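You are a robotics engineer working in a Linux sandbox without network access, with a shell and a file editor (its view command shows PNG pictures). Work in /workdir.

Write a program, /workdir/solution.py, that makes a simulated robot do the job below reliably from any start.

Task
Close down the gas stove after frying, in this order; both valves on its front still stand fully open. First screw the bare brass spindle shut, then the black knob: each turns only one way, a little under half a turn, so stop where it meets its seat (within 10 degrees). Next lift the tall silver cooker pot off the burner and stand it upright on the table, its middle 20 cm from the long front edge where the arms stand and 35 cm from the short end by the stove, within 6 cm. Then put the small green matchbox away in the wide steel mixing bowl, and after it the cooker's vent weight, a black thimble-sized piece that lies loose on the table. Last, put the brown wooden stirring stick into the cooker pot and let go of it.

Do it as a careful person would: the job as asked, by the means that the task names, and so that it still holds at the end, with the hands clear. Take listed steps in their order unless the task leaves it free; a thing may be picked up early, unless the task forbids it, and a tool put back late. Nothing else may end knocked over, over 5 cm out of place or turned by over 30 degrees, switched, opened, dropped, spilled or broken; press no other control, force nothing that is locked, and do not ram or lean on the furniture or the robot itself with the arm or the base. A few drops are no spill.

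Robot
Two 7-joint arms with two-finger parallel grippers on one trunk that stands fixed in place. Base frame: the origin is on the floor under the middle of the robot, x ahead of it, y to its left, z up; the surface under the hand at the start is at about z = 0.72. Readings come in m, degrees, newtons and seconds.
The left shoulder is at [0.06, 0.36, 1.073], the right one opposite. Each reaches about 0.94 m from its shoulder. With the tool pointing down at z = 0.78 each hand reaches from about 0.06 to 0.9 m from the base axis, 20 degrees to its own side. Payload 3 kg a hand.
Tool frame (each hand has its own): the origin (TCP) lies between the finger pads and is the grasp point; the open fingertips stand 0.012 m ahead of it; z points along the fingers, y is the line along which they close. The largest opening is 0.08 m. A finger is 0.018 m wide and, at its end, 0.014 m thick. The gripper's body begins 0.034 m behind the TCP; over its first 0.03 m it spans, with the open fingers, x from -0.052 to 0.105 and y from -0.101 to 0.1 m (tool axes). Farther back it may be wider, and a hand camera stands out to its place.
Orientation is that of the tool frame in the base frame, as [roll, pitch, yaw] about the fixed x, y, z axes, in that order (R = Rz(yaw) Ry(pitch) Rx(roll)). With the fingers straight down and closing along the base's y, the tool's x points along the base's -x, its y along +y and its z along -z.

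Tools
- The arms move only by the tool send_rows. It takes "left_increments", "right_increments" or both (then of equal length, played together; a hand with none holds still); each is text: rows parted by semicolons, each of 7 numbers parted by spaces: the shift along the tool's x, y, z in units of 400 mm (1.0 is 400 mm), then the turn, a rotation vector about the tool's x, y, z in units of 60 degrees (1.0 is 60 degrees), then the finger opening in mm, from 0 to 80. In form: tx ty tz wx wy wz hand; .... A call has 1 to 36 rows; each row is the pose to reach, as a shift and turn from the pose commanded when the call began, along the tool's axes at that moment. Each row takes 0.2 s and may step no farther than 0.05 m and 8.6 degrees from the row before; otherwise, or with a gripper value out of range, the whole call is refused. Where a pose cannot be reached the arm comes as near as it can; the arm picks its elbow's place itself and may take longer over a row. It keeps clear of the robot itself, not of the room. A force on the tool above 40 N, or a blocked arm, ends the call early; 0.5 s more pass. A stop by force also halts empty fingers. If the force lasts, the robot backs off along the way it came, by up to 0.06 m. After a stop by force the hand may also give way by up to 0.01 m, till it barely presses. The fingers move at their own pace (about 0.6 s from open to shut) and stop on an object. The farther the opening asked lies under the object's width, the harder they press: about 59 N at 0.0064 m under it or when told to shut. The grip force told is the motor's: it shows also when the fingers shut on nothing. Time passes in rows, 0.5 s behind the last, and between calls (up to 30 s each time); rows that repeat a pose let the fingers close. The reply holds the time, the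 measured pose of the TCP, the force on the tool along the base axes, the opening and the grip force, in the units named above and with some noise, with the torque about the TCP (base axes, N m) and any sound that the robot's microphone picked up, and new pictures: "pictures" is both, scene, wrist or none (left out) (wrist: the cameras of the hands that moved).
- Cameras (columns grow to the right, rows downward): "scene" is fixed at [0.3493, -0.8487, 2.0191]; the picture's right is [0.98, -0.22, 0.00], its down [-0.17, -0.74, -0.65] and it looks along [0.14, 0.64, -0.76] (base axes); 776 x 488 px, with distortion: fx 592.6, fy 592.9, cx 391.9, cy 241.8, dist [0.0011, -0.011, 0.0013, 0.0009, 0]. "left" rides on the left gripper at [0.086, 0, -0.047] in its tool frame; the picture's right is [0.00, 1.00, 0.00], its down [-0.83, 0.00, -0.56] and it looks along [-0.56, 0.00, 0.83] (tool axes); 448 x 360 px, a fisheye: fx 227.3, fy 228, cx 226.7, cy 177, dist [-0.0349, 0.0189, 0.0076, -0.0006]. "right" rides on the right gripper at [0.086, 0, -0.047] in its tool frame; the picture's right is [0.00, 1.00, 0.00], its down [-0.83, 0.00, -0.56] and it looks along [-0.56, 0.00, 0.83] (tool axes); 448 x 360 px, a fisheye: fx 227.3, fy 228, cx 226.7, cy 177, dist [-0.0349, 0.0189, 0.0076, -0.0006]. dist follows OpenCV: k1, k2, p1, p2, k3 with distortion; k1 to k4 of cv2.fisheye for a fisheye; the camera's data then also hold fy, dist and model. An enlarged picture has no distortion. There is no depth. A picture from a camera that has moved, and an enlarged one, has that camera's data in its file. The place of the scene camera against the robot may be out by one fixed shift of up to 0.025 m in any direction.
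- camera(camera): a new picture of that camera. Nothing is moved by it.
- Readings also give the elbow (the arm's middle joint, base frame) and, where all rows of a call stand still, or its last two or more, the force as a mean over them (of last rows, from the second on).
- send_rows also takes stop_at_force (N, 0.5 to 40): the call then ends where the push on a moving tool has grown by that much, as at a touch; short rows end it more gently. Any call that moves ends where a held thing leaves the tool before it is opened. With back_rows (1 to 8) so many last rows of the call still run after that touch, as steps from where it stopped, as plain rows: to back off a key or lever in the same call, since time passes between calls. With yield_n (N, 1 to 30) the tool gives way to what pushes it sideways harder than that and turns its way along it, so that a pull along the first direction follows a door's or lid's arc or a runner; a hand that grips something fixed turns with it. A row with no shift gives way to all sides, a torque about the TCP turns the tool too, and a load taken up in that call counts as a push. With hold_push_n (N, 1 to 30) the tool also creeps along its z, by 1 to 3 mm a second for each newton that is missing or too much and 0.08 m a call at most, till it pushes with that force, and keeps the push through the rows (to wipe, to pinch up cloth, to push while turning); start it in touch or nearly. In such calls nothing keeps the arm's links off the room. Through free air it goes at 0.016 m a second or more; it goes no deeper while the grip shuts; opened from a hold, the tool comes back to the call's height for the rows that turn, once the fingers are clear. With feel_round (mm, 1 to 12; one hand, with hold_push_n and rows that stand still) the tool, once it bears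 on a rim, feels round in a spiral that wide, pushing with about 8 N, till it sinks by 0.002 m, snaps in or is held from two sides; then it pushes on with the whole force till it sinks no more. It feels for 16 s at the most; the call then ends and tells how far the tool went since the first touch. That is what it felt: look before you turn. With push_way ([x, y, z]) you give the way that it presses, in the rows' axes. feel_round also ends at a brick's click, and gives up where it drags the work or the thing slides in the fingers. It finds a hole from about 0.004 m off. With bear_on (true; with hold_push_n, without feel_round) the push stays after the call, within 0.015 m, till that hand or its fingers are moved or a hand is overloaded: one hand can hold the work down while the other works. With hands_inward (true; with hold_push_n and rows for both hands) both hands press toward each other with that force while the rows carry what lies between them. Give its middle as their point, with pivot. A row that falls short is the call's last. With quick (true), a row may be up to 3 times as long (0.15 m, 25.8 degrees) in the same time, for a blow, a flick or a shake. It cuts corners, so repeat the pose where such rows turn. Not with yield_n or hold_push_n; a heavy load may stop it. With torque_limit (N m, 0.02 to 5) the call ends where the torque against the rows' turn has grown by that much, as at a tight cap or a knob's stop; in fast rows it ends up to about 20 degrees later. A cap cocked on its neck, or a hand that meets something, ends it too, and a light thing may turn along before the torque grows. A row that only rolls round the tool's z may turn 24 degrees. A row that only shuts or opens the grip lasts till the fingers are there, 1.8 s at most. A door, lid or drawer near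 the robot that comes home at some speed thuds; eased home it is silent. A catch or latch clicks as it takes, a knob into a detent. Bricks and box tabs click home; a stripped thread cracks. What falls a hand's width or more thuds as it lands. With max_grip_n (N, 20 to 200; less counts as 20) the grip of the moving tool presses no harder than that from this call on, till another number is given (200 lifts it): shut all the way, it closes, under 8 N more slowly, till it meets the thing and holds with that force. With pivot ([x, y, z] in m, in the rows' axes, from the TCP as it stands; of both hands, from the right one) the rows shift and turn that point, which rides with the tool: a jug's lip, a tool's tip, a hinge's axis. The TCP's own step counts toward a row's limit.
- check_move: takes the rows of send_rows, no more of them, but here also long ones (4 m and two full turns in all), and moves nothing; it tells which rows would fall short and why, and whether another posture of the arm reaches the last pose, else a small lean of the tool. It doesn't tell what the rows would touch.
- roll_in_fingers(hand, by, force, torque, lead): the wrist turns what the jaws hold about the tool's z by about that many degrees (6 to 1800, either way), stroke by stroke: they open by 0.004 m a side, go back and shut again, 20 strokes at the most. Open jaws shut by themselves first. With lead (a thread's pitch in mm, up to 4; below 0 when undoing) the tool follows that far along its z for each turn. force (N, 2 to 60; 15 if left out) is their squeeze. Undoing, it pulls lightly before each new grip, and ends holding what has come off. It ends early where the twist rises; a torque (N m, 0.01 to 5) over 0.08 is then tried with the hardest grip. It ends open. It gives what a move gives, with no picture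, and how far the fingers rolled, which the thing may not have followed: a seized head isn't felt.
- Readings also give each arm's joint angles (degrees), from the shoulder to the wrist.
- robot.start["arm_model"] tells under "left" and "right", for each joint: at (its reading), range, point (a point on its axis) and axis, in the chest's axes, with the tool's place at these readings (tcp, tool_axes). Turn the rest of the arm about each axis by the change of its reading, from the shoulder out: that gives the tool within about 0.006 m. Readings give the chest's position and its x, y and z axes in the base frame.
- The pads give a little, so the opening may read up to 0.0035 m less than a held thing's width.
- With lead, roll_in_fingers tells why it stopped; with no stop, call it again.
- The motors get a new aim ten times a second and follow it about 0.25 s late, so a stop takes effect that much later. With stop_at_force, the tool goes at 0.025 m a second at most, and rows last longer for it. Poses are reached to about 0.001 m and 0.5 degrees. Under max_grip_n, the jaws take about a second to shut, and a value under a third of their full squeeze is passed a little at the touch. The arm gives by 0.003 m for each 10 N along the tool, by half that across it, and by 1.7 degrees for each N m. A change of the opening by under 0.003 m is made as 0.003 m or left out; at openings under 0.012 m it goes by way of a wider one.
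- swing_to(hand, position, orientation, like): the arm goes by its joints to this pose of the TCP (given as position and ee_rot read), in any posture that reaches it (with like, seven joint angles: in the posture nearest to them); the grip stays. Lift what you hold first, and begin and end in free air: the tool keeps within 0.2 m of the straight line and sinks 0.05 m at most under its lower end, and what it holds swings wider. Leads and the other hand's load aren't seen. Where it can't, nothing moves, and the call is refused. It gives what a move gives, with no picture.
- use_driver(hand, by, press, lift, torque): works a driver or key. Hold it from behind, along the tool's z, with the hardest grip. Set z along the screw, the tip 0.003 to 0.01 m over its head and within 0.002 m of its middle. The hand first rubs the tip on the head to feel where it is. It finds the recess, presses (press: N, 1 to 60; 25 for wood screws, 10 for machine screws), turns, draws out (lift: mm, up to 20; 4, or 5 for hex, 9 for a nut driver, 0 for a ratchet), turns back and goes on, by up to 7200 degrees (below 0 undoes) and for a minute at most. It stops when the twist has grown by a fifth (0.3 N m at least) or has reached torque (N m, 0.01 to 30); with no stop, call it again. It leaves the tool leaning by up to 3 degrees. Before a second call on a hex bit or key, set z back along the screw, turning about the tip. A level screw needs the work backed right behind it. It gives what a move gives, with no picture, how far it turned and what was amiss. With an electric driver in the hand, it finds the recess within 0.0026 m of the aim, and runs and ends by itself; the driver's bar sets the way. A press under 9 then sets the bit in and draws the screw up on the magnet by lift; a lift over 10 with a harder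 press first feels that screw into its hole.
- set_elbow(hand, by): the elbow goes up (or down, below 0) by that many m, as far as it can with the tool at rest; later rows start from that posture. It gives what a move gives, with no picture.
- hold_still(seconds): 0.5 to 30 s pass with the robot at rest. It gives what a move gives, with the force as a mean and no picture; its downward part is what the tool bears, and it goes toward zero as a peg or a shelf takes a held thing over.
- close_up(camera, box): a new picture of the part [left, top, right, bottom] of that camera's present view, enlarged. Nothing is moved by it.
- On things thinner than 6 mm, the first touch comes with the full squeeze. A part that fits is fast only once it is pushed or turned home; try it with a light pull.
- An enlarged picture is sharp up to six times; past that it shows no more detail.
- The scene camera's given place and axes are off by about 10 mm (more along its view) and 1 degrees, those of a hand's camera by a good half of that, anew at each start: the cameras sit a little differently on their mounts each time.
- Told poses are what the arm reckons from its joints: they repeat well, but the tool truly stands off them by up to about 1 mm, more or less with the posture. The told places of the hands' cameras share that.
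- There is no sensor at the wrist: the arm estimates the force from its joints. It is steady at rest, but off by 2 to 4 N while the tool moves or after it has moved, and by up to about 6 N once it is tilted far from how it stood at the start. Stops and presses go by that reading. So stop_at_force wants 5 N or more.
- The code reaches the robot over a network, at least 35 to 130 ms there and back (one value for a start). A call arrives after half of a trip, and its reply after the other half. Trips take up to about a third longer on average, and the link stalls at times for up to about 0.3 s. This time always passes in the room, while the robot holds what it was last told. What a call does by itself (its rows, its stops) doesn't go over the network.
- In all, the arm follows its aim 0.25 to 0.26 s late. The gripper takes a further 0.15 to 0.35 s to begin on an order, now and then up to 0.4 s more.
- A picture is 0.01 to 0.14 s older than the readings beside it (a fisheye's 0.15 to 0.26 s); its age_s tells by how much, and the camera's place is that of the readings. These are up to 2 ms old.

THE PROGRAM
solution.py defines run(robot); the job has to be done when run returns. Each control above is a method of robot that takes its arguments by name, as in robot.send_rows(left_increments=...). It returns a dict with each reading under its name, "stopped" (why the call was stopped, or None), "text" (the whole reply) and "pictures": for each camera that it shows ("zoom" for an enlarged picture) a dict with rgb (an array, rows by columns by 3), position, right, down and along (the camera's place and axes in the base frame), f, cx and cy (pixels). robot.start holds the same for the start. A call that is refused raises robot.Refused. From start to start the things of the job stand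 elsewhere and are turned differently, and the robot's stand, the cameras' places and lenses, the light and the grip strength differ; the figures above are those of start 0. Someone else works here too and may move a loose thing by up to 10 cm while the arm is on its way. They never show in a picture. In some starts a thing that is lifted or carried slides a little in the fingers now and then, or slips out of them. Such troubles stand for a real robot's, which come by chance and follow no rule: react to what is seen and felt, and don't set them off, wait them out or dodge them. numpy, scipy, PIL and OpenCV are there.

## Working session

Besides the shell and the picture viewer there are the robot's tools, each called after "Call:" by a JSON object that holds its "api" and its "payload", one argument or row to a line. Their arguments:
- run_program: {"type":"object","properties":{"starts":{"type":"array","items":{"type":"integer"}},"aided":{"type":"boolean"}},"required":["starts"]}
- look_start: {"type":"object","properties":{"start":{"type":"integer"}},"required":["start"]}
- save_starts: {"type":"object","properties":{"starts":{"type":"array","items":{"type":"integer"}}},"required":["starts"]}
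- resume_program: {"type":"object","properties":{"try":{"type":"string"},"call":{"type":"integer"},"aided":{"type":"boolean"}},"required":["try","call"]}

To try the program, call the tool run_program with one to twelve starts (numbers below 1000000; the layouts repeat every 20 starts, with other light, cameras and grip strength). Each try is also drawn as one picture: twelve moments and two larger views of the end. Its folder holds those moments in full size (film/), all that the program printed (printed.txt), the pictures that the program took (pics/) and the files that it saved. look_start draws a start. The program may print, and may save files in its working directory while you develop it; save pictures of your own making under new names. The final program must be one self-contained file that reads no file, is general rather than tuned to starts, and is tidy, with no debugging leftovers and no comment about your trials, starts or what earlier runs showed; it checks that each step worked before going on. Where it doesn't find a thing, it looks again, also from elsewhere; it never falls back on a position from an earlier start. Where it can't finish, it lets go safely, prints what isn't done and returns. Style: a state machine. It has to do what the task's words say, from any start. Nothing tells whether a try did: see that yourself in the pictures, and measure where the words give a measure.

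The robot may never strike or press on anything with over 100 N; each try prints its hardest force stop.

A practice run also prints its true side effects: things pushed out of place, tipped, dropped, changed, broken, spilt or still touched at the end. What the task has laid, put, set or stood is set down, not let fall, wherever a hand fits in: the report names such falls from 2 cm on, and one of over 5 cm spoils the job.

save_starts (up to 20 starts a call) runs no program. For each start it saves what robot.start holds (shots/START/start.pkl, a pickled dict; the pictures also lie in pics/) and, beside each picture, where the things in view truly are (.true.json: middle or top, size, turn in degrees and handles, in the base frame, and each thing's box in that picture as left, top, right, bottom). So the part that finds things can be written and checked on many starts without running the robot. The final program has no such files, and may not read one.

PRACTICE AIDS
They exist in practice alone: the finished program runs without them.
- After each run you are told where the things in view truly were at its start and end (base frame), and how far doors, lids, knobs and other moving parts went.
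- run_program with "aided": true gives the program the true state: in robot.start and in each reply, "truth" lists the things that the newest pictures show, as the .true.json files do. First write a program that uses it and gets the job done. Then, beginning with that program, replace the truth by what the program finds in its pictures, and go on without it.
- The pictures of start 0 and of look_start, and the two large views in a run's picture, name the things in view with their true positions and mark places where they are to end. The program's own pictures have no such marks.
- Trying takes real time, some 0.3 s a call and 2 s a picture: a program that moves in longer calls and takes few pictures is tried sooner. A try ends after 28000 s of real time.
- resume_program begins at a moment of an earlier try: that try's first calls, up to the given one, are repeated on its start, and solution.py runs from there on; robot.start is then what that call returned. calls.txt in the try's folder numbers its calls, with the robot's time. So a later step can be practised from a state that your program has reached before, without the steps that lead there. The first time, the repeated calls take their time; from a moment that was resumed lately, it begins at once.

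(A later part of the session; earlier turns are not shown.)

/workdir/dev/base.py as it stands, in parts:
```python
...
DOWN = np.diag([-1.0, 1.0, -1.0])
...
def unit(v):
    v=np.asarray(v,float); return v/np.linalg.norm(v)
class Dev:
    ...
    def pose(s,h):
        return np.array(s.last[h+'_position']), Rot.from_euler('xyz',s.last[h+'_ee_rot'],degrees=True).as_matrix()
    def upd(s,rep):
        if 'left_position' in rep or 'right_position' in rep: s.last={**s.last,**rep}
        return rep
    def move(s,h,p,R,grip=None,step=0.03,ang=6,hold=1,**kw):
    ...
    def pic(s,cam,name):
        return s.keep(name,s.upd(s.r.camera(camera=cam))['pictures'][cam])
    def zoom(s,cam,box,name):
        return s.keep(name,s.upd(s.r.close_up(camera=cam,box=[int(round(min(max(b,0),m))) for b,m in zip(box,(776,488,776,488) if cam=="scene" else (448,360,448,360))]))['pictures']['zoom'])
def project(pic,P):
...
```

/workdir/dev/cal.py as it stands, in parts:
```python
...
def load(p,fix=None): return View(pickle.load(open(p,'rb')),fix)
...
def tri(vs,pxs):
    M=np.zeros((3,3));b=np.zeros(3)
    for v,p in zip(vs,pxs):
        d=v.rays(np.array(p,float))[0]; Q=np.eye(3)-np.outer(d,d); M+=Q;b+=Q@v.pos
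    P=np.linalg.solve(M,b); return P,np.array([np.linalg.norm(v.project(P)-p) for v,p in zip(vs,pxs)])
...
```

View /workdir/v/a.png

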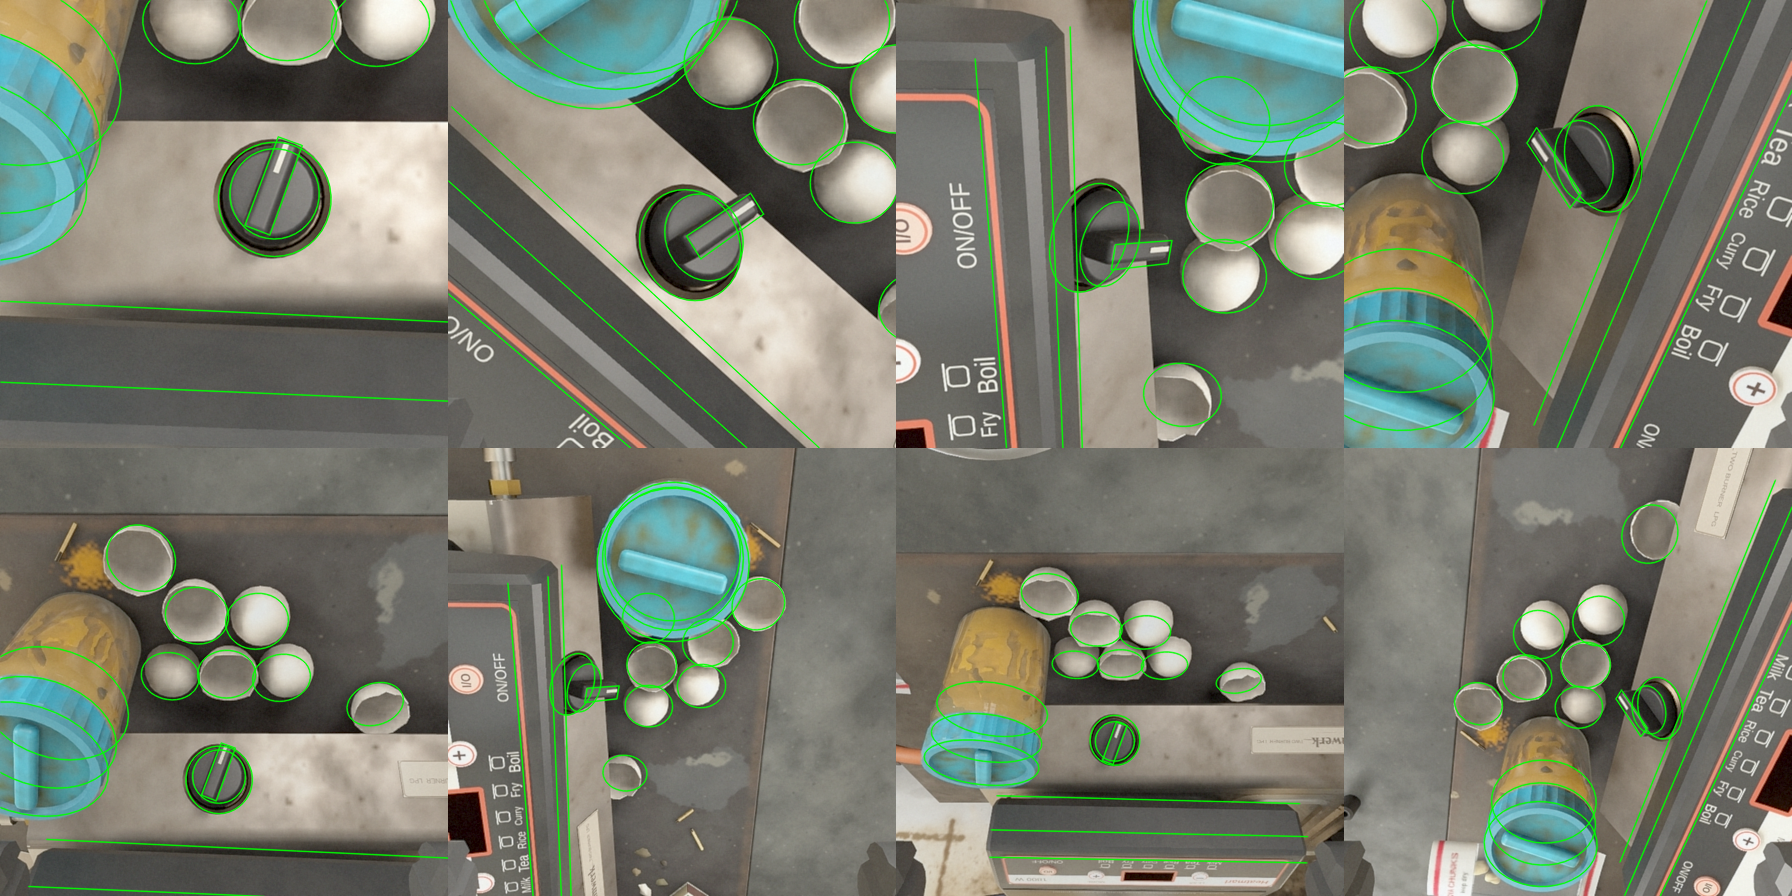

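```bash
cd /workdir; cat > dev/clr.py <<'E'
import numpy as np
from scipy.spatial.transform import Rotation as Rot
def rot(axis,deg): a=np.asarray(axis,float); return Rot.from_rotvec(a/np.linalg.norm(a)*np.radians(deg)).as_matrix()
a=np.array([-0.848,0,0.530]); u=np.array([0.530,0,0.848]); piv=np.array([0.671,-0.092,0.788]); Y=np.array([0,1.,0])
def boxpts(x0,x1,y0,y1,z0,z1,st=0.006):
    g=np.stack(np.meshgrid(*[np.linspace(p,q,max(2,int(abs(q-p)/st)+1)) for p,q in((x0,x1),(y0,y1),(z0,z1))],indexing='ij'),-1)
    m=np.zeros(g.shape[:3],bool); m[[0,-1]]=1; m[:,[0,-1]]=1; m[:,:,[0,-1]]=1; return g[m]
b=boxpts(-1,1,-0.102,0.102,-0.1,-0.034,0.007) if 0 else boxpts(-0.03,0.03,-0.102,0.102,-0.1,-0.034,0.007)
b[:,0]*=np.interp(b[:,2],[-0.1,-0.085,-0.042,-0.034],[1.03,1.03,0.72,0.58])
t=np.linspace(0,2*np.pi,30)
cyl=np.array([[0.045*np.cos(k),0.045*np.sin(k),z] for k in t for z in np.linspace(-0.17,-0.1,6)])
BODY=np.vstack([b,boxpts(-0.052,-0.03,-0.014,0.014,-0.078,-0.043),boxpts(0.073,0.107,-0.013,0.013,-0.073,-0.04),boxpts(0.03,0.08,-0.005,0.005,-0.09,-0.06),cyl])
def fingers(op):
    P=[]
    for s in(-1,1):
        for q in (boxpts(-0.009,0.009,0,0.015,-0.006,0.012,0.005),boxpts(-0.0105,0.0105,0.01,0.026,-0.034,-0.02),boxpts(-0.01,0.01,0.008,0.02,-0.02,-0.006)):
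            q=q.copy(); q[:,1]=s*(q[:,1]+op/2); P.append(q)
    return np.vstack(P)
SH=np.array([(0.529,-0.141),(0.568,-0.108),(0.572,-0.068),(0.615,-0.088),(0.617,-0.129),(0.618,-0.048),(0.642,0.025)])
def dcyl(P,c,r,top):
    dr=np.hypot(P[:,0]-c[0],P[:,1]-c[1])-r; dz=P[:,2]-top
    return np.where((dr>0)&(dz>0),np.hypot(dr,dz),np.maximum(dr,dz))
def dbox(Q,lo,hi):
    d=np.maximum(lo-Q,Q-hi); return np.linalg.norm(np.maximum(d,0),axis=1)+np.minimum(d.max(1),0)
Rc=rot([0,0,1],-4)
def clear(P):
    return dict(jar=min(dcyl(P,(0.598,-0.189),0.0425,0.846).min(),dcyl(P,(0.598,-0.189),0.03,0.853).min()),shell=min(dcyl(P,s,0.021,0.746).min() for s in SH),table=P[:,2].min()-0.72,
      top=dbox((P-[0.833,-0.073,0])@Rc,np.array([-0.165,-0.131,0.845]),np.array([0.17,0.131,0.895])).min(),panel=np.maximum((P-piv)@a,P[:,2]-0.826).min())
def frame(z,y): return np.stack([np.cross(y,z),y,z],1)
def fin(th): # th: valve angle, 0 shut (pointer up), 160 open
    return rot(a,th)@u
if __name__=='__main__':
    print(fin(160))
    for kind,op in (('across',0.018),('ends',0.044)):
      F=np.vstack([BODY,fingers(op)])
      for gmax in (0,10,20):
        print(kind,'gamma<=',gmax)
        for th in range(160,-1,-10):
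            f=fin(th); n=np.cross(a,f); y=n if kind=='across' else f
            best=(-1,)
            for sg in(1,-1):
              for beta in range(-60,61,10):
                for gam in sorted({-gmax,0,gmax}):
                    R=frame(-a,sg*y)@rot([0,1,0],beta)@rot([1,0,0],gam)
                    T=piv+a*0.022-R[:,2]*0.007
                    c=clear(F@R.T+T); m=min(c,key=c.get)
                    if c[m]>best[0]: best=(c[m],m,sg,beta,gam,(-R[:,2]).round(2),R[:,0].round(2))
            print('  ',th,round(best[0]*1000),*best[1:])
E
time python3 dev/clr.py
```

```text
[-0.49803709  0.34202083 -0.79685934]
across gamma<= 0
   160 -26 jar 1 -60 0 [ 0.01 -0.3   0.96] [ 0.98 -0.17 -0.06]
   150 -19 shell 1 50 0 [-0.9   0.38 -0.22] [-0.35 -0.32  0.88]
   140 -12 jar 1 30 0 [-0.94  0.32  0.13] [-0.07 -0.56  0.83]
   130 -6 shell 1 20 0 [-0.91  0.26  0.31] [ 0.03 -0.72  0.69]
   120 -4 jar 1 0 0 [-0.85 -0.    0.53] [ 0.27 -0.87  0.42]
   110 -8 shell -1 10 0 [-0.8  -0.16  0.57] [-0.33  0.93 -0.19]
   100 -11 shell -1 0 0 [-0.85 -0.    0.53] [-0.09  0.98 -0.15]
   90 -11 shell -1 0 0 [-0.85 -0.    0.53] [-0.  1. -0.]
   80 -9 shell 1 30 0 [-0.69  0.49  0.53] [-0.5  -0.85  0.14]
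   70 -5 shell -1 -20 0 [-0.73  0.32  0.6 ] [0.46 0.88 0.09]
   60 -2 shell -1 -10 0 [-0.79  0.15  0.6 ] [0.41 0.85 0.33]
   50 0 top -1 0 0 [-0.85 -0.    0.53] [0.34 0.77 0.55]
   40 0 jar -1 0 0 [-0.85 -0.    0.53] [0.41 0.64 0.65]
   30 0 jar 1 10 0 [-0.76  0.09  0.65] [-0.6  -0.49 -0.63]
   20 -3 jar 1 20 0 [-0.63  0.12  0.77] [-0.76 -0.32 -0.57]
   10 -9 top 1 30 0 [-0.47  0.09  0.88] [-0.88 -0.15 -0.46]
   0 -18 jar 1 30 0 [-0.47 -0.    0.88] [-0.88  0.   -0.47]
across gamma<= 10
   160 -14 shell 1 50 -10 [-0.88  0.42 -0.22] [-0.33 -0.22  0.92]
   150 -6 shell 1 40 -10 [-0.88  0.47  0.01] [-0.19 -0.38  0.9 ]
   140 -1 jar 1 20 -10 [-0.86  0.35  0.37] [ 0.09 -0.6   0.79]
   130 -5 top 1 20 -10 [-0.83  0.37  0.42] [ 0.03 -0.72  0.69]
   120 -4 jar 1 0 0 [-0.85 -0.    0.53] [ 0.27 -0.87  0.42]
   110 -8 shell -1 10 0 [-0.8  -0.16  0.57] [-0.33  0.93 -0.19]
   100 -8 top -1 0 10 [-0.74  0.03  0.67] [-0.09  0.98 -0.15]
   90 -8 top -1 0 10 [-0.74  0.    0.67] [-0.  1. -0.]
   80 -9 top -1 -10 10 [-0.72  0.14  0.68] [0.24 0.97 0.05]
   70 -5 shell -1 -20 0 [-0.73  0.32  0.6 ] [0.46 0.88 0.09]
   60 2 top 1 30 10 [-0.67  0.51  0.53] [-0.65 -0.75 -0.1 ]
   50 7 top 1 20 10 [-0.74  0.37  0.56] [-0.61 -0.72 -0.33]
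   40 8 jar 1 10 10 [-0.81  0.24  0.53] [-0.55 -0.63 -0.55]
   30 9 top 1 20 10 [-0.68  0.32  0.66] [-0.72 -0.47 -0.51]
   20 3 jar 1 20 10 [-0.65  0.28  0.71] [-0.76 -0.32 -0.57]
   10 -7 jar 1 20 10 [-0.62  0.23  0.75] [-0.78 -0.16 -0.6 ]
   0 -11 jar 1 30 10 [-0.46  0.17  0.87] [-0.88  0.   -0.47]
across gamma<= 20
   160 0 jar 1 30 -20 [-0.86  0.48  0.16] [ 0.01 -0.3   0.96]
   150 -4 top 1 40 -20 [-0.8   0.6   0.08] [-0.19 -0.38  0.9 ]
   140 -12 jar 1 30 0 [-0.94  0.32  0.13] [-0.07 -0.56  0.83]
   130 -6 shell 1 20 0 [-0.91  0.26  0.31] [ 0.03 -0.72  0.69]
   120 -4 jar 1 0 0 [-0.85 -0.    0.53] [ 0.27 -0.87  0.42]
   110 -8 shell -1 10 0 [-0.8  -0.16  0.57] [-0.33  0.93 -0.19]
   100 -11 shell -1 0 0 [-0.85 -0.    0.53] [-0.09  0.98 -0.15]
   90 -11 shell -1 0 0 [-0.85 -0.    0.53] [-0.  1. -0.]
   80 -9 shell 1 30 0 [-0.69  0.49  0.53] [-0.5  -0.85  0.14]
   70 -5 shell -1 -20 0 [-0.73  0.32  0.6 ] [0.46 0.88 0.09]
   60 -2 shell -1 -10 0 [-0.79  0.15  0.6 ] [0.41 0.85 0.33]
   50 2 shell 1 40 20 [-0.54  0.68  0.49] [-0.81 -0.59 -0.08]
   40 6 top 1 30 20 [-0.62  0.56  0.55] [-0.78 -0.56 -0.3 ]
   30 7 panel 1 20 20 [-0.69  0.46  0.56] [-0.72 -0.47 -0.51]
   20 7 panel 1 20 20 [-0.65  0.43  0.62] [-0.76 -0.32 -0.57]
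   10 1 jar 1 20 20 [-0.61  0.39  0.69] [-0.78 -0.16 -0.6 ]
   0 -8 jar 1 20 20 [-0.58  0.34  0.74] [-0.79  0.   -0.62]
ends gamma<= 0
   160 -5 shell -1 -20 0 [-0.73  0.32  0.6 ] [0.46 0.88 0.09]
   150 -2 shell -1 -10 0 [-0.79  0.15  0.6 ] [0.41 0.85 0.33]
   140 0 top -1 0 0 [-0.85 -0.    0.53] [0.34 0.77 0.55]
   130 0 jar -1 0 0 [-0.85 -0.    0.53] [0.41 0.64 0.65]
   120 0 jar 1 10 0 [-0.76  0.09  0.65] [-0.6  -0.49 -0.63]
   110 -3 jar 1 20 0 [-0.63  0.12  0.77] [-0.76 -0.32 -0.57]
   100 -9 top 1 30 0 [-0.47  0.09  0.88] [-0.88 -0.15 -0.46]
   90 -18 jar 1 30 0 [-0.47  0.    0.88] [-0.88 -0.   -0.47]
   80 -25 top 1 50 0 [-0.15 -0.13  0.98] [-0.99  0.11 -0.13]
   70 -26 jar -1 -60 0 [ 0.01 -0.3   0.96] [ 0.98 -0.17 -0.06]
   60 -19 shell -1 50 0 [-0.9   0.38 -0.22] [-0.35 -0.32  0.88]
   50 -12 jar 1 -30 0 [-0.94  0.32  0.13] [ 0.07  0.56 -0.83]
   40 -6 shell 1 -20 0 [-0.91  0.26  0.31] [-0.03  0.72 -0.69]
   30 -4 jar 1 0 0 [-0.85 -0.    0.53] [-0.27  0.87 -0.42]
   20 -8 shell 1 10 0 [-0.8  -0.16  0.57] [-0.33  0.93 -0.19]
   10 -11 shell 1 0 0 [-0.85 -0.    0.53] [-0.09  0.98 -0.15]
   0 -11 shell 1 0 0 [-0.85 -0.    0.53] [0. 1. 0.]
ends gamma<= 10
   160 -5 shell -1 -20 0 [-0.73  0.32  0.6 ] [0.46 0.88 0.09]
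   150 2 top 1 30 10 [-0.67  0.51  0.53] [-0.65 -0.75 -0.1 ]
   140 6 top 1 20 10 [-0.74  0.37  0.56] [-0.61 -0.72 -0.33]
   130 8 jar 1 10 10 [-0.81  0.24  0.53] [-0.55 -0.63 -0.55]
   120 8 panel 1 20 10 [-0.68  0.32  0.66] [-0.72 -0.47 -0.51]
   110 3 jar 1 20 10 [-0.65  0.28  0.71] [-0.76 -0.32 -0.57]
   100 -7 jar 1 20 10 [-0.62  0.23  0.75] [-0.78 -0.16 -0.6 ]
   90 -11 jar 1 30 10 [-0.46  0.17  0.87] [-0.88 -0.   -0.47]
   80 -20 top 1 40 10 [-0.29  0.06  0.95] [-0.94  0.13 -0.3 ]
   70 -14 shell -1 50 -10 [-0.88  0.42 -0.22] [-0.33 -0.22  0.92]
   60 -6 shell -1 40 -10 [-0.88  0.47  0.01] [-0.19 -0.38  0.9 ]
   50 -1 jar 1 -20 10 [-0.86  0.35  0.37] [-0.09  0.6  -0.79]
   40 -5 top 1 -20 10 [-0.83  0.37  0.42] [-0.03  0.72 -0.69]
   30 -4 jar 1 0 0 [-0.85 -0.    0.53] [-0.27  0.87 -0.42]
   20 -8 shell 1 10 0 [-0.8  -0.16  0.57] [-0.33  0.93 -0.19]
   10 -8 top 1 0 10 [-0.74  0.03  0.67] [-0.09  0.98 -0.15]
   0 -8 top 1 0 10 [-0.74 -0.    0.67] [0. 1. 0.]
ends gamma<= 20
   160 -5 shell -1 -20 0 [-0.73  0.32  0.6 ] [0.46 0.88 0.09]
   150 -2 shell -1 -10 0 [-0.79  0.15  0.6 ] [0.41 0.85 0.33]
   140 2 shell 1 40 20 [-0.54  0.68  0.49] [-0.81 -0.59 -0.08]
   130 3 panel 1 20 20 [-0.73  0.47  0.49] [-0.67 -0.6  -0.43]
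   120 3 panel 1 20 20 [-0.69  0.46  0.56] [-0.72 -0.47 -0.51]
   110 3 panel 1 20 20 [-0.65  0.43  0.62] [-0.76 -0.32 -0.57]
   100 1 jar 1 20 20 [-0.61  0.39  0.69] [-0.78 -0.16 -0.6 ]
   90 -8 jar 1 20 20 [-0.58  0.34  0.74] [-0.79 -0.   -0.62]
   80 -7 jar -1 40 -20 [-0.89  0.44 -0.07] [-0.15 -0.13  0.98]
   70 0 jar -1 30 -20 [-0.86  0.48  0.16] [ 0.01 -0.3   0.96]
   60 -4 top -1 40 -20 [-0.8   0.6   0.08] [-0.19 -0.38  0.9 ]
   50 -12 jar 1 -30 0 [-0.94  0.32  0.13] [ 0.07  0.56 -0.83]
   40 -6 shell 1 -20 0 [-0.91  0.26  0.31] [-0.03  0.72 -0.69]
   30 -4 jar 1 0 0 [-0.85 -0.    0.53] [-0.27  0.87 -0.42]
   20 -8 shell 1 10 0 [-0.8  -0.16  0.57] [-0.33  0.93 -0.19]
   10 -11 shell 1 0 0 [-0.85 -0.    0.53] [-0.09  0.98 -0.15]
   0 -11 shell 1 0 0 [-0.85 -0.    0.53] [0. 1. 0.]
real	0m4.280s
user	0m4.438s
sys	0m0.032s
```

```bash
cd /workdir; cat > dev/clr2.py <<'E'
import sys; sys.path.insert(0,'dev')
from clr import *
B=BODY[::2]
def evalR(R,off):
    m=(1,'')
    for th in (160,120,80,40,0):
        f=fin(th); back=np.cross(a,f)
        tip=piv+a*0.021+f*0.018+back*0.013
        T=tip-R@np.array([0,off,0.010])
        c=clear(B@R.T+T); k=min(c,key=c.get); m=min(m,(c[k],k+str(th)))
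    return m
for off in (0,0.022,-0.022,0.047,-0.047):
  for tmax in (0,15,25,35):
    out=[]
    for tilt in ([0] if tmax==0 else [tmax]):
      for az in ([0] if tilt==0 else range(-60,181,20)):   # az 0: toward +y, 90: up
        side=np.cos(np.radians(az))*Y+np.sin(np.radians(az))*u
        for roll in range(0,360,10):
            R=frame(-a,rot(a,roll)@Y)
            if tilt: R=rot(np.cross(a,side),tilt)@R
            m=evalR(R,off); out.append((round(m[0]*1000,1),m[1],tilt,az,roll))
    out.sort(reverse=True); print(off,out[:3])
E
time python3 dev/clr2.py
```

```text
0 [(np.float64(-3.6), 'shell120', 0, 0, 240), (np.float64(-4.1), 'shell80', 0, 0, 250), (np.float64(-4.9), 'jar160', 0, 0, 230)]
0 [(np.float64(2.6), 'jar0', 15, 40, 50), (np.float64(-0.1), 'shell160', 15, 20, 50), (np.float64(-0.3), 'shell160', 15, 20, 260)]
0 [(np.float64(7.4), 'jar160', 25, 20, 40), (np.float64(4.6), 'shell160', 25, 20, 50), (np.float64(2.8), 'top0', 25, 40, 40)]
0 [(np.float64(2.6), 'top0', 35, 0, 180), (np.float64(1.2), 'top0', 35, 20, 30), (np.float64(0.6), 'shell160', 35, -20, 170)]
0.022 [(np.float64(-4.6), 'shell120', 0, 0, 120), (np.float64(-5.2), 'jar160', 0, 0, 230), (np.float64(-8.4), 'jar160', 0, 0, 130)]
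0.022 [(np.float64(1.4), 'top0', 15, -20, 140), (np.float64(1.1), 'table160', 15, 40, 240), (np.float64(-0.7), 'table160', 15, 40, 270)]
0.022 [(np.float64(6.5), 'jar160', 25, 0, 40), (np.float64(5.7), 'top0', 25, 20, 40), (np.float64(3.8), 'top0', 25, 20, 50)]
0.022 [(np.float64(5.0), 'shell160', 35, 0, 40), (np.float64(3.6), 'shell160', 35, 0, 20), (np.float64(3.0), 'shell160', 35, 0, 30)]
-0.022 [(np.float64(-4.6), 'shell120', 0, 0, 300), (np.float64(-5.6), 'shell160', 0, 0, 270), (np.float64(-6.2), 'shell160', 0, 0, 280)]
-0.022 [(np.float64(4.1), 'top40', 15, 40, 50), (np.float64(1.4), 'top0', 15, -20, 320), (np.float64(1.1), 'table160', 15, 40, 60)]
-0.022 [(np.float64(3.1), 'top0', 25, 40, 40), (np.float64(1.3), 'shell160', 25, -20, 220), (np.float64(0.7), 'jar160', 25, 20, 30)]
-0.022 [(np.float64(7.7), 'top0', 35, 0, 180), (np.float64(4.7), 'top160', 35, 0, 190), (np.float64(4.4), 'shell160', 35, -20, 180)]
0.047 [(np.float64(11.6), 'jar160', 0, 0, 110), (np.float64(6.5), 'jar160', 0, 0, 120), (np.float64(-0.5), 'jar160', 0, 0, 130)]
0.047 [(np.float64(7.9), 'jar160', 15, -20, 180), (np.float64(7.6), 'top0', 15, -40, 140), (np.float64(5.6), 'jar160', 15, -20, 170)]
0.047 [(np.float64(8.2), 'top0', 25, -40, 170), (np.float64(6.2), 'jar160', 25, 0, 40), (np.float64(5.0), 'jar160', 25, -60, 160)]
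0.047 [(np.float64(7.1), 'shell160', 35, 0, 30), (np.float64(6.6), 'shell160', 35, 0, 40), (np.float64(5.5), 'jar160', 35, 20, 20)]
-0.047 [(np.float64(12.2), 'shell160', 0, 0, 290), (np.float64(6.5), 'jar160', 0, 0, 300), (np.float64(5.7), 'jar160', 0, 0, 280)]
-0.047 [(np.float64(7.6), 'top0', 15, -40, 320), (np.float64(6.0), 'top0', 15, -20, 260), (np.float64(5.9), 'shell160', 15, -20, 270)]
-0.047 [(np.float64(9.7), 'jar160', 25, 40, 30), (np.float64(6.4), 'top0', 25, 40, 20), (np.float64(4.5), 'jar0', 25, 0, 150)]
-0.047 [(np.float64(12.5), 'jar160', 35, 0, 190), (np.float64(8.7), 'jar160', 35, -20, 180), (np.float64(8.4), 'shell160', 35, -20, 190)]
real	0m13.080s
user	0m13.226s
sys	0m0.024s
```

```bash
cd /workdir; cat > dev/clr3.py <<'E'
import sys; sys.path.insert(0,'dev')
from clr import *
from scipy.optimize import minimize
B=BODY[::3]
def ori(x): return Rot.from_rotvec(np.radians(x[0]*u+x[1]*Y)).as_matrix()@frame(-a,rot(a,x[2])@Y)   # x0: lean toward -y/+y, x1: lean up
def ev(x,s,ths,detail=False):
    R=ori(x); op=np.clip(x[3],0,80)/1000; F=fingers(op); idle=F[F[:,1]*s<0][::3]
    m=(1,'')
    for th in ths:
        f=fin(th); back=np.cross(a,f)
        tip=piv+a*0.020+f*0.018+back*0.013
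        T=tip-R@np.array([0,s*(op/2+0.007),0.012])
        c=clear(np.vstack([B,idle])@R.T+T)
        Q=idle@R.T+T-piv; c['knob']=(dcyl(np.c_[Q@u,Q@Y,Q@a],(0,0),0.019,0.028).min()+0.012) if op>0.002 else 1
        k=min(c,key=c.get); m=min(m,(c[k],k+str(th)))
    return m if detail else -m[0]+0.002*max(0,np.hypot(x[0],x[1])-30)
rng=np.random.default_rng(0)
if __name__=='__main__':
  print(ori([20,0,0])[:,2],ori([0,20,0])[:,2])
  for ths in ((160,120,80,40,0),(160,120,80),(80,40,0),(340,300,260),(260,220,180),(160,120),(120,80),(80,40),(40,0),(220,180)):
    C=[(np.r_[rng.uniform(-30,30,2),rng.uniform(0,360),rng.choice([0,30,55,80,80])],rng.choice([-1,1])) for _ in range(1500)]
    C.sort(key=lambda c:ev(*c,ths)); out=[]
    for x,s in C[:8]:
        o=minimize(ev,x,args=(s,ths),method='Nelder-Mead',options=dict(initial_simplex=np.vstack([x,x+np.eye(4)*6]),maxfev=150)); out.append((round(-o.fun*1000,1),o.x.round(0).tolist(),int(s),ev(o.x,s,ths,1)[1]))
    out.sort(reverse=True); print(ths); [print('    ',o) for o in out[:4]]
E
time python3 dev/clr3.py
```

```text
[ 0.79685914  0.34202148 -0.49803696] [ 0.61558867  0.         -0.78807017]
(160, 120, 80, 40, 0)
     (np.float64(8.1), [-23.0, 3.0, 44.0, 0.0], 1, 'top0')
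     (np.float64(7.9), [-22.0, 9.0, 42.0, -6.0], -1, 'top0')
     (np.float64(7.9), [-22.0, 9.0, 42.0, -25.0], -1, 'shell160')
     (np.float64(6.0), [-26.0, 8.0, 37.0, 4.0], -1, 'table160')
(160, 120, 80)
     (np.float64(13.1), [-27.0, 12.0, 41.0, -1.0], 1, 'shell160')
     (np.float64(12.6), [-27.0, 10.0, 41.0, 33.0], 1, 'knob120')
     (np.float64(9.6), [-28.0, 0.0, 152.0, 28.0], -1, 'top80')
     (np.float64(9.6), [-28.0, 0.0, 152.0, 28.0], -1, 'top80')
(80, 40, 0)
     (np.float64(15.7), [-2.0, 4.0, 356.0, 92.0], -1, 'jar0')
     (np.float64(15.6), [-2.0, 6.0, 356.0, 120.0], -1, 'jar0')
     (np.float64(15.6), [-2.0, -7.0, 175.0, 83.0], 1, 'jar0')
     (np.float64(14.3), [-2.0, 12.0, 12.0, 85.0], -1, 'shell80')
(340, 300, 260)
     (np.float64(9.5), [-17.0, 5.0, 43.0, 31.0], -1, 'top260')
     (np.float64(9.1), [-14.0, 6.0, 33.0, 41.0], -1, 'top300')
     (np.float64(8.5), [-13.0, 11.0, 31.0, 96.0], -1, 'panel300')
     (np.float64(8.5), [-13.0, 11.0, 31.0, 89.0], -1, 'panel300')
(260, 220, 180)
     (np.float64(9.4), [-24.0, 9.0, 42.0, -1.0], -1, 'shell220')
     (np.float64(8.4), [-24.0, 9.0, 39.0, -9.0], -1, 'top260')
     (np.float64(3.5), [-22.0, 12.0, 49.0, 24.0], -1, 'knob260')
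     (np.float64(1.4), [-9.0, 8.0, 232.0, 23.0], 1, 'shell180')
(160, 120)
     (np.float64(13.9), [-27.0, 13.0, 42.0, -2.0], 1, 'jar160')
     (np.float64(9.3), [-25.0, -2.0, 146.0, 3.0], -1, 'top120')
     (np.float64(8.4), [-15.0, -15.0, 148.0, 84.0], 1, 'shell160')
     (np.float64(8.2), [-15.0, -15.0, 148.0, 218.0], 1, 'jar160')
(120, 80)
     (np.float64(15.8), [-24.0, 7.0, 41.0, 2.0], 1, 'shell80')
     (np.float64(14.0), [-9.0, -16.0, 157.0, 83.0], 1, 'panel80')
     (np.float64(13.9), [-9.0, -16.0, 158.0, 90.0], 1, 'panel80')
     (np.float64(13.9), [-9.0, -16.0, 157.0, 80.0], 1, 'panel80')
(80, 40)
     (np.float64(19.5), [0.0, -3.0, 180.0, 88.0], 1, 'panel40')
     (np.float64(19.0), [-1.0, -18.0, 174.0, 94.0], 1, 'jar80')
     (np.float64(18.8), [0.0, -12.0, 178.0, 88.0], 1, 'jar80')
     (np.float64(16.4), [-27.0, -12.0, 210.0, 61.0], -1, 'jar80')
(40, 0)
     (np.float64(15.6), [-2.0, -2.0, 176.0, 81.0], 1, 'panel40')
     (np.float64(15.6), [-2.0, -2.0, 175.0, 81.0], 1, 'jar0')
     (np.float64(15.3), [-18.0, 4.0, 37.0, -32.0], -1, 'shell40')
     (np.float64(15.2), [-3.0, 12.0, 13.0, 83.0], -1, 'top0')
(220, 180)
     (np.float64(11.0), [-26.0, 12.0, 39.0, -8.0], -1, 'top220')
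     (np.float64(9.8), [-27.0, 10.0, 37.0, 17.0], 1, 'top220')
     (np.float64(9.8), [-27.0, 10.0, 37.0, 17.0], 1, 'jar180')
     (np.float64(9.7), [-28.0, 10.0, 37.0, 16.0], 1, 'jar220')
real	0m33.845s
user	0m33.982s
sys	0m0.024s
```

```bash
cd /workdir; cat > dev/geo3.py <<'E'
import sys; sys.path.insert(0,'dev')
from cal import *
fix=np.r_[-0.0035,0.001,-0.002,np.radians([-0.35,0.3,0.2])]
V=[load(f'runs/002_start1/l{k}z.pkl',fix) for k in (1,2,3)]
a=np.array([-0.848,0,0.530]); u=np.array([0.530,0,0.848]); piv=np.array([0.671,0.272,0.788])
for n,px in (('tip',[(233,207),(245,199),(267,191)]),('ring',[(233.5,224.5),(244,207),(307,197)])):
    P,e=tri(V,px); q=P-piv; print(n,P,np.array([q@a,q[1],q@u])*1000,e)
    d=(P-V[1].pos)@V[1].R[:,2]; print('mm/px',d/V[1].f[0]*1000)
E
python3 dev/geo3.py
cat > dev/e4.py <<'E'
def run(robot):
    D=Dev(robot); h='left'
    a=unit([-0.848,0,0.530]); u=unit([0.530,0,0.848]); piv=np.array([0.671,0.272,0.788]); Y=np.array([0,1.,0])
    def fr(z,y): return np.stack([np.cross(y,z),y,z],1)
    def pr(n,r): print(n,r['time_s'],r[h+'_position'],r[h+'_ee_rot'],'F',r[h+'_force'],'T',r[h+'_torque'],'Tz %.3f'%(np.array(r[h+'_torque'])@a),r[h+'_opening'],r[h+'_gripper_force'],r[h+'_joint angles'],r['stopped'])
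    D.move('right',[0.3,-0.4,1.15],DOWN)
    for yaw in (-60,-120,-179):
        pr('yaw',D.move(h,[0.45,0.272,1.05],rot([0,0,1],yaw)@DOWN))
    R=fr(-a,-Y)
    r=D.move(h,piv+a*0.10,R,grip=24); pr('pre',r); print(r['text'])
    for i in range(3):
        r=robot.camera(camera=h); print({k:v for k,v in r.items() if k not in('pictures',)}, r['pictures'][h]['position'],r['pictures'][h]['along'])
    pr('hold',D.upd(robot.hold_still(seconds=0.5)))
    def look(n):
        c=project(D.pic(h,n),piv+a*0.02)[0]; D.zoom(h,[c[0]-40,c[1]-40,c[0]+40,c[1]+40],n+'z')
    look('a0')
    for k in range(5):
        pr('back',D.move(h,piv+a*0.06,rot(a,22)@R,grip=24))
        look(f'b{k}')
        pr('in',D.move(h,piv+a*0.021,rot(a,22)@R,step=0.02))
        pr('shut',D.move(h,piv+a*0.021,rot(a,22)@R,grip=0,hold=4,max_grip_n=30))
        if k==0: look('c0')
        for ang in (11,0,-11,-22):
            r=D.move(h,piv+a*0.021,rot(a,ang)@R,ang=3); pr('turn %d'%ang,r)
            if abs(np.array(r[h+'_torque'])@a)>0.4: break
        pr('open',D.move(h,*D.pose(h),grip=24,hold=4))
    D.move(h,piv+a*0.08,R); look('d')
E
cat dev/base.py dev/e4.py > solution.py
```

```text
tip [0.6545 0.273  0.8014] [21.0889  0.9547  2.6411] [1.1805 2.2033 0.6001]
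mm/px 0.20612678648116858
ring [0.6792 0.2738 0.786 ] [-8.0142  1.7714  2.6681] [3.9088 2.446  3.5625]
mm/px 0.23201007936819454
```

Call:
{"api": "run_program", "payload": {
  "starts": [1]
}}

```text
start 1: the program ran to its end; ended at 89 s after 66 calls; force stops 0; side effects: none; picture: runs/005_start1/film.png
truly, at the start (base frame, m): brass gas spindle middle [0.661, 0.272, 0.795], turned to 160.0 degrees (shut 0.0, open 160.0); black gas knob middle [0.661, -0.092, 0.795], turned to 160.0 degrees (shut 0.0, open 160.0); pressure cooker pot middle [0.833, 0.253, 0.913], turned -90.0 degrees; cooking table top [0.535, -0.316, 0.72], turned -90.0 degrees; matchbox middle [0.572, 0.228, 0.727], turned -42.0 degrees; steel mixing bowl middle [0.332, -0.146, 0.751], turned 29.0 degrees; cooker vent weight middle [0.407, -0.288, 0.729], turned 47.0 degrees; wooden stirring stick middle [0.248, 0.229, 0.724], turned -34.0 degrees; blue jar lid middle [0.598, -0.189, 0.838], turned -90.0 degrees; power key middle [0.694, -0.147, 0.898], slid to -0.0 (shut 0.0, open 0.002)
truly, at the end (base frame, m): brass gas spindle middle [0.661, 0.272, 0.795], turned to 158.8 degrees (shut 0.0, open 160.0); black gas knob middle [0.661, -0.092, 0.795], turned to 160.0 degrees (shut 0.0, open 160.0); pressure cooker pot middle [0.833, 0.253, 0.913], turned -90.0 degrees; cooking table top [0.535, -0.316, 0.72], turned -90.0 degrees; matchbox middle [0.572, 0.228, 0.727], turned -42.0 degrees; steel mixing bowl middle [0.332, -0.146, 0.751], turned 29.0 degrees; cooker vent weight middle [0.407, -0.288, 0.729], turned 47.0 degrees; wooden stirring stick middle [0.248, 0.229, 0.724], turned -34.0 degrees; bunched plastic bag middle [0.598, 0.32, 0.734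]; eggshell piece middle [0.623, 0.248, 0.722], turned -130.0 degrees; spent match middle [0.706, 0.221, 0.826], turned 47.0 degrees; onion peel middle [0.609, 0.31, 0.722], turned -70.0 degrees; onion peel middle [0.583, 0.312, 0.722], turned 0.0 degrees; dry peel flake middle [0.646, 0.23, 0.721], turned -100.0 degrees; eggshell piece middle [0.628, 0.212, 0.722], turned -70.0 degrees; eggshell piece middle [0.598, 0.333, 0.722], turned -140.0 degrees
truly, parts that move: brass gas spindle turns from 0 (shut) to 160 (open) degrees: 160 at the start, 158.8 to 160 on the way, 158.8 at the end; black gas knob turns from 0 (shut) to 160 (open) degrees: 160 at the start, 160 to 160 on the way, 160 at the end; power key slides from 0 (shut) to 2 (open) mm: -0 at the start, -0 to -0 on the way, -0 at the end; matchbox tray slides from 0 (shut) to 36 (open) mm: 0 at the start, 0 to 0 on the way, 0 at the end
Tz 0.010 0.0241 0.0 [-21.3, 35.9, 28.7, 125.4, -162.5, 38.8, -4.4] None
shut 63.5 [0.6533, 0.2724, 0.7992] [149.2, -51.9, 37.2] F [-0.2, 1.9, 3.0] T [-0.14, 0.24, -0.21] Tz 0.007 0.007 30.7 [-21.3, 35.9, 28.6, 125.3, -162.7, 38.6, -4.4] None
turn 11 65.1 [0.6531, 0.2726, 0.7989] [163.1, -56.4, 19.9] F [-2.7, 6.1, 3.1] T [-0.07, 0.17, -0.16] Tz -0.025 0.007 31.0 [-19.2, 35.3, 26.6, 125.2, -163.2, 38.1, -13.8] None
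turn 0 66.7 [0.6527, 0.2729, 0.7986] [179.8, -58.0, 0.4] F [-3.3, 8.2, 3.1] T [-0.19, 0.22, -0.22] Tz 0.045 0.007 30.2 [-16.0, 34.5, 23.7, 125.0, -163.1, 37.7, -22.6] None
turn -11 68.2 [0.6529, 0.2732, 0.799] [-162.8, -56.0, -20.4] F [-4.7, 9.0, 3.2] T [-0.06, 0.17, -0.22] Tz -0.066 0.007 31.1 [-12.7, 33.7, 20.6, 124.7, -163.2, 36.7, -32.0] None
turn -22 69.8 [0.6535, 0.2734, 0.7994] [-149.2, -52.1, -37.0] F [-5.3, 10.6, 3.2] T [-0.08, 0.15, -0.25] Tz -0.065 0.007 30.3 [-12.9, 33.7, 20.8, 124.9, -163.7, 37.2, -42.2] None
open 72.1 [0.6534, 0.2735, 0.7994] [-149.1, -52.0, -37.2] F [-1.3, 2.4, 2.8] T [-0.16, 0.23, -0.41] Tz -0.082 0.0241 0.0 [-12.9, 33.7, 20.7, 124.9, -163.7, 37.2, -42.3] None
back 74.4 [0.6207, 0.2682, 0.8201] [148.5, -51.8, 37.6] F [-1.7, 2.4, 2.3] T [0.06, 0.07, -0.41] Tz -0.268 0.0241 0.2 [-28.4, 31.2, 36.0, 132.8, -161.7, 40.4, -5.5] None
in 75.8 [0.653, 0.2715, 0.7985] [149.4, -52.0, 36.9] F [-0.9, 2.9, 3.5] T [-0.06, 0.19, -0.4] Tz -0.161 0.0241 0.0 [-26.4, 37.7, 33.3, 125.6, -162.3, 39.6, -8.4] None
shut 78.1 [0.6533, 0.2726, 0.7995] [149.1, -51.7, 37.4] F [-0.9, 2.3, 3.3] T [-0.05, 0.09, -0.27] Tz -0.101 0.007 31.3 [-26.6, 37.6, 33.4, 125.6, -162.3, 39.3, -8.1] None
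turn 11 79.7 [0.653, 0.2727, 0.7991] [162.8, -56.3, 20.5] F [-1.4, 5.0, 2.2] T [0.06, -0.01, -0.15] Tz -0.130 0.007 30.9 [-24.5, 36.9, 31.5, 125.5, -162.5, 39.2, -17.4] None
turn 0 81.3 [0.6528, 0.2729, 0.7989] [179.8, -57.9, 0.3] F [-4.3, 8.3, 2.8] T [-0.11, 0.1, -0.14] Tz 0.019 0.007 30.9 [-21.1, 35.8, 28.4, 125.3, -162.7, 38.5, -26.0] None
turn -11 82.8 [0.6531, 0.2731, 0.7993] [-162.6, -56.4, -20.6] F [-5.5, 10.7, 3.3] T [-0.11, 0.16, -0.15] Tz 0.014 0.007 31.2 [-17.8, 34.8, 25.3, 125.2, -163.2, 38.1, -34.9] None
turn -22 84.4 [0.6534, 0.2731, 0.7993] [-149.0, -51.8, -37.3] F [-4.1, 10.5, 3.3] T [-0.15, 0.11, -0.17] Tz 0.037 0.007 31.1 [-14.6, 34.0, 22.3, 124.9, -163.2, 37.2, -43.8] None
open 86.8 [0.6533, 0.2732, 0.7993] [-149.0, -51.8, -37.3] F [-2.0, 2.1, 2.8] T [-0.2, 0.08, -0.28] Tz 0.021 0.0241 0.0 [-14.5, 34.0, 22.3, 124.9, -163.3, 37.2, -43.8] None
```

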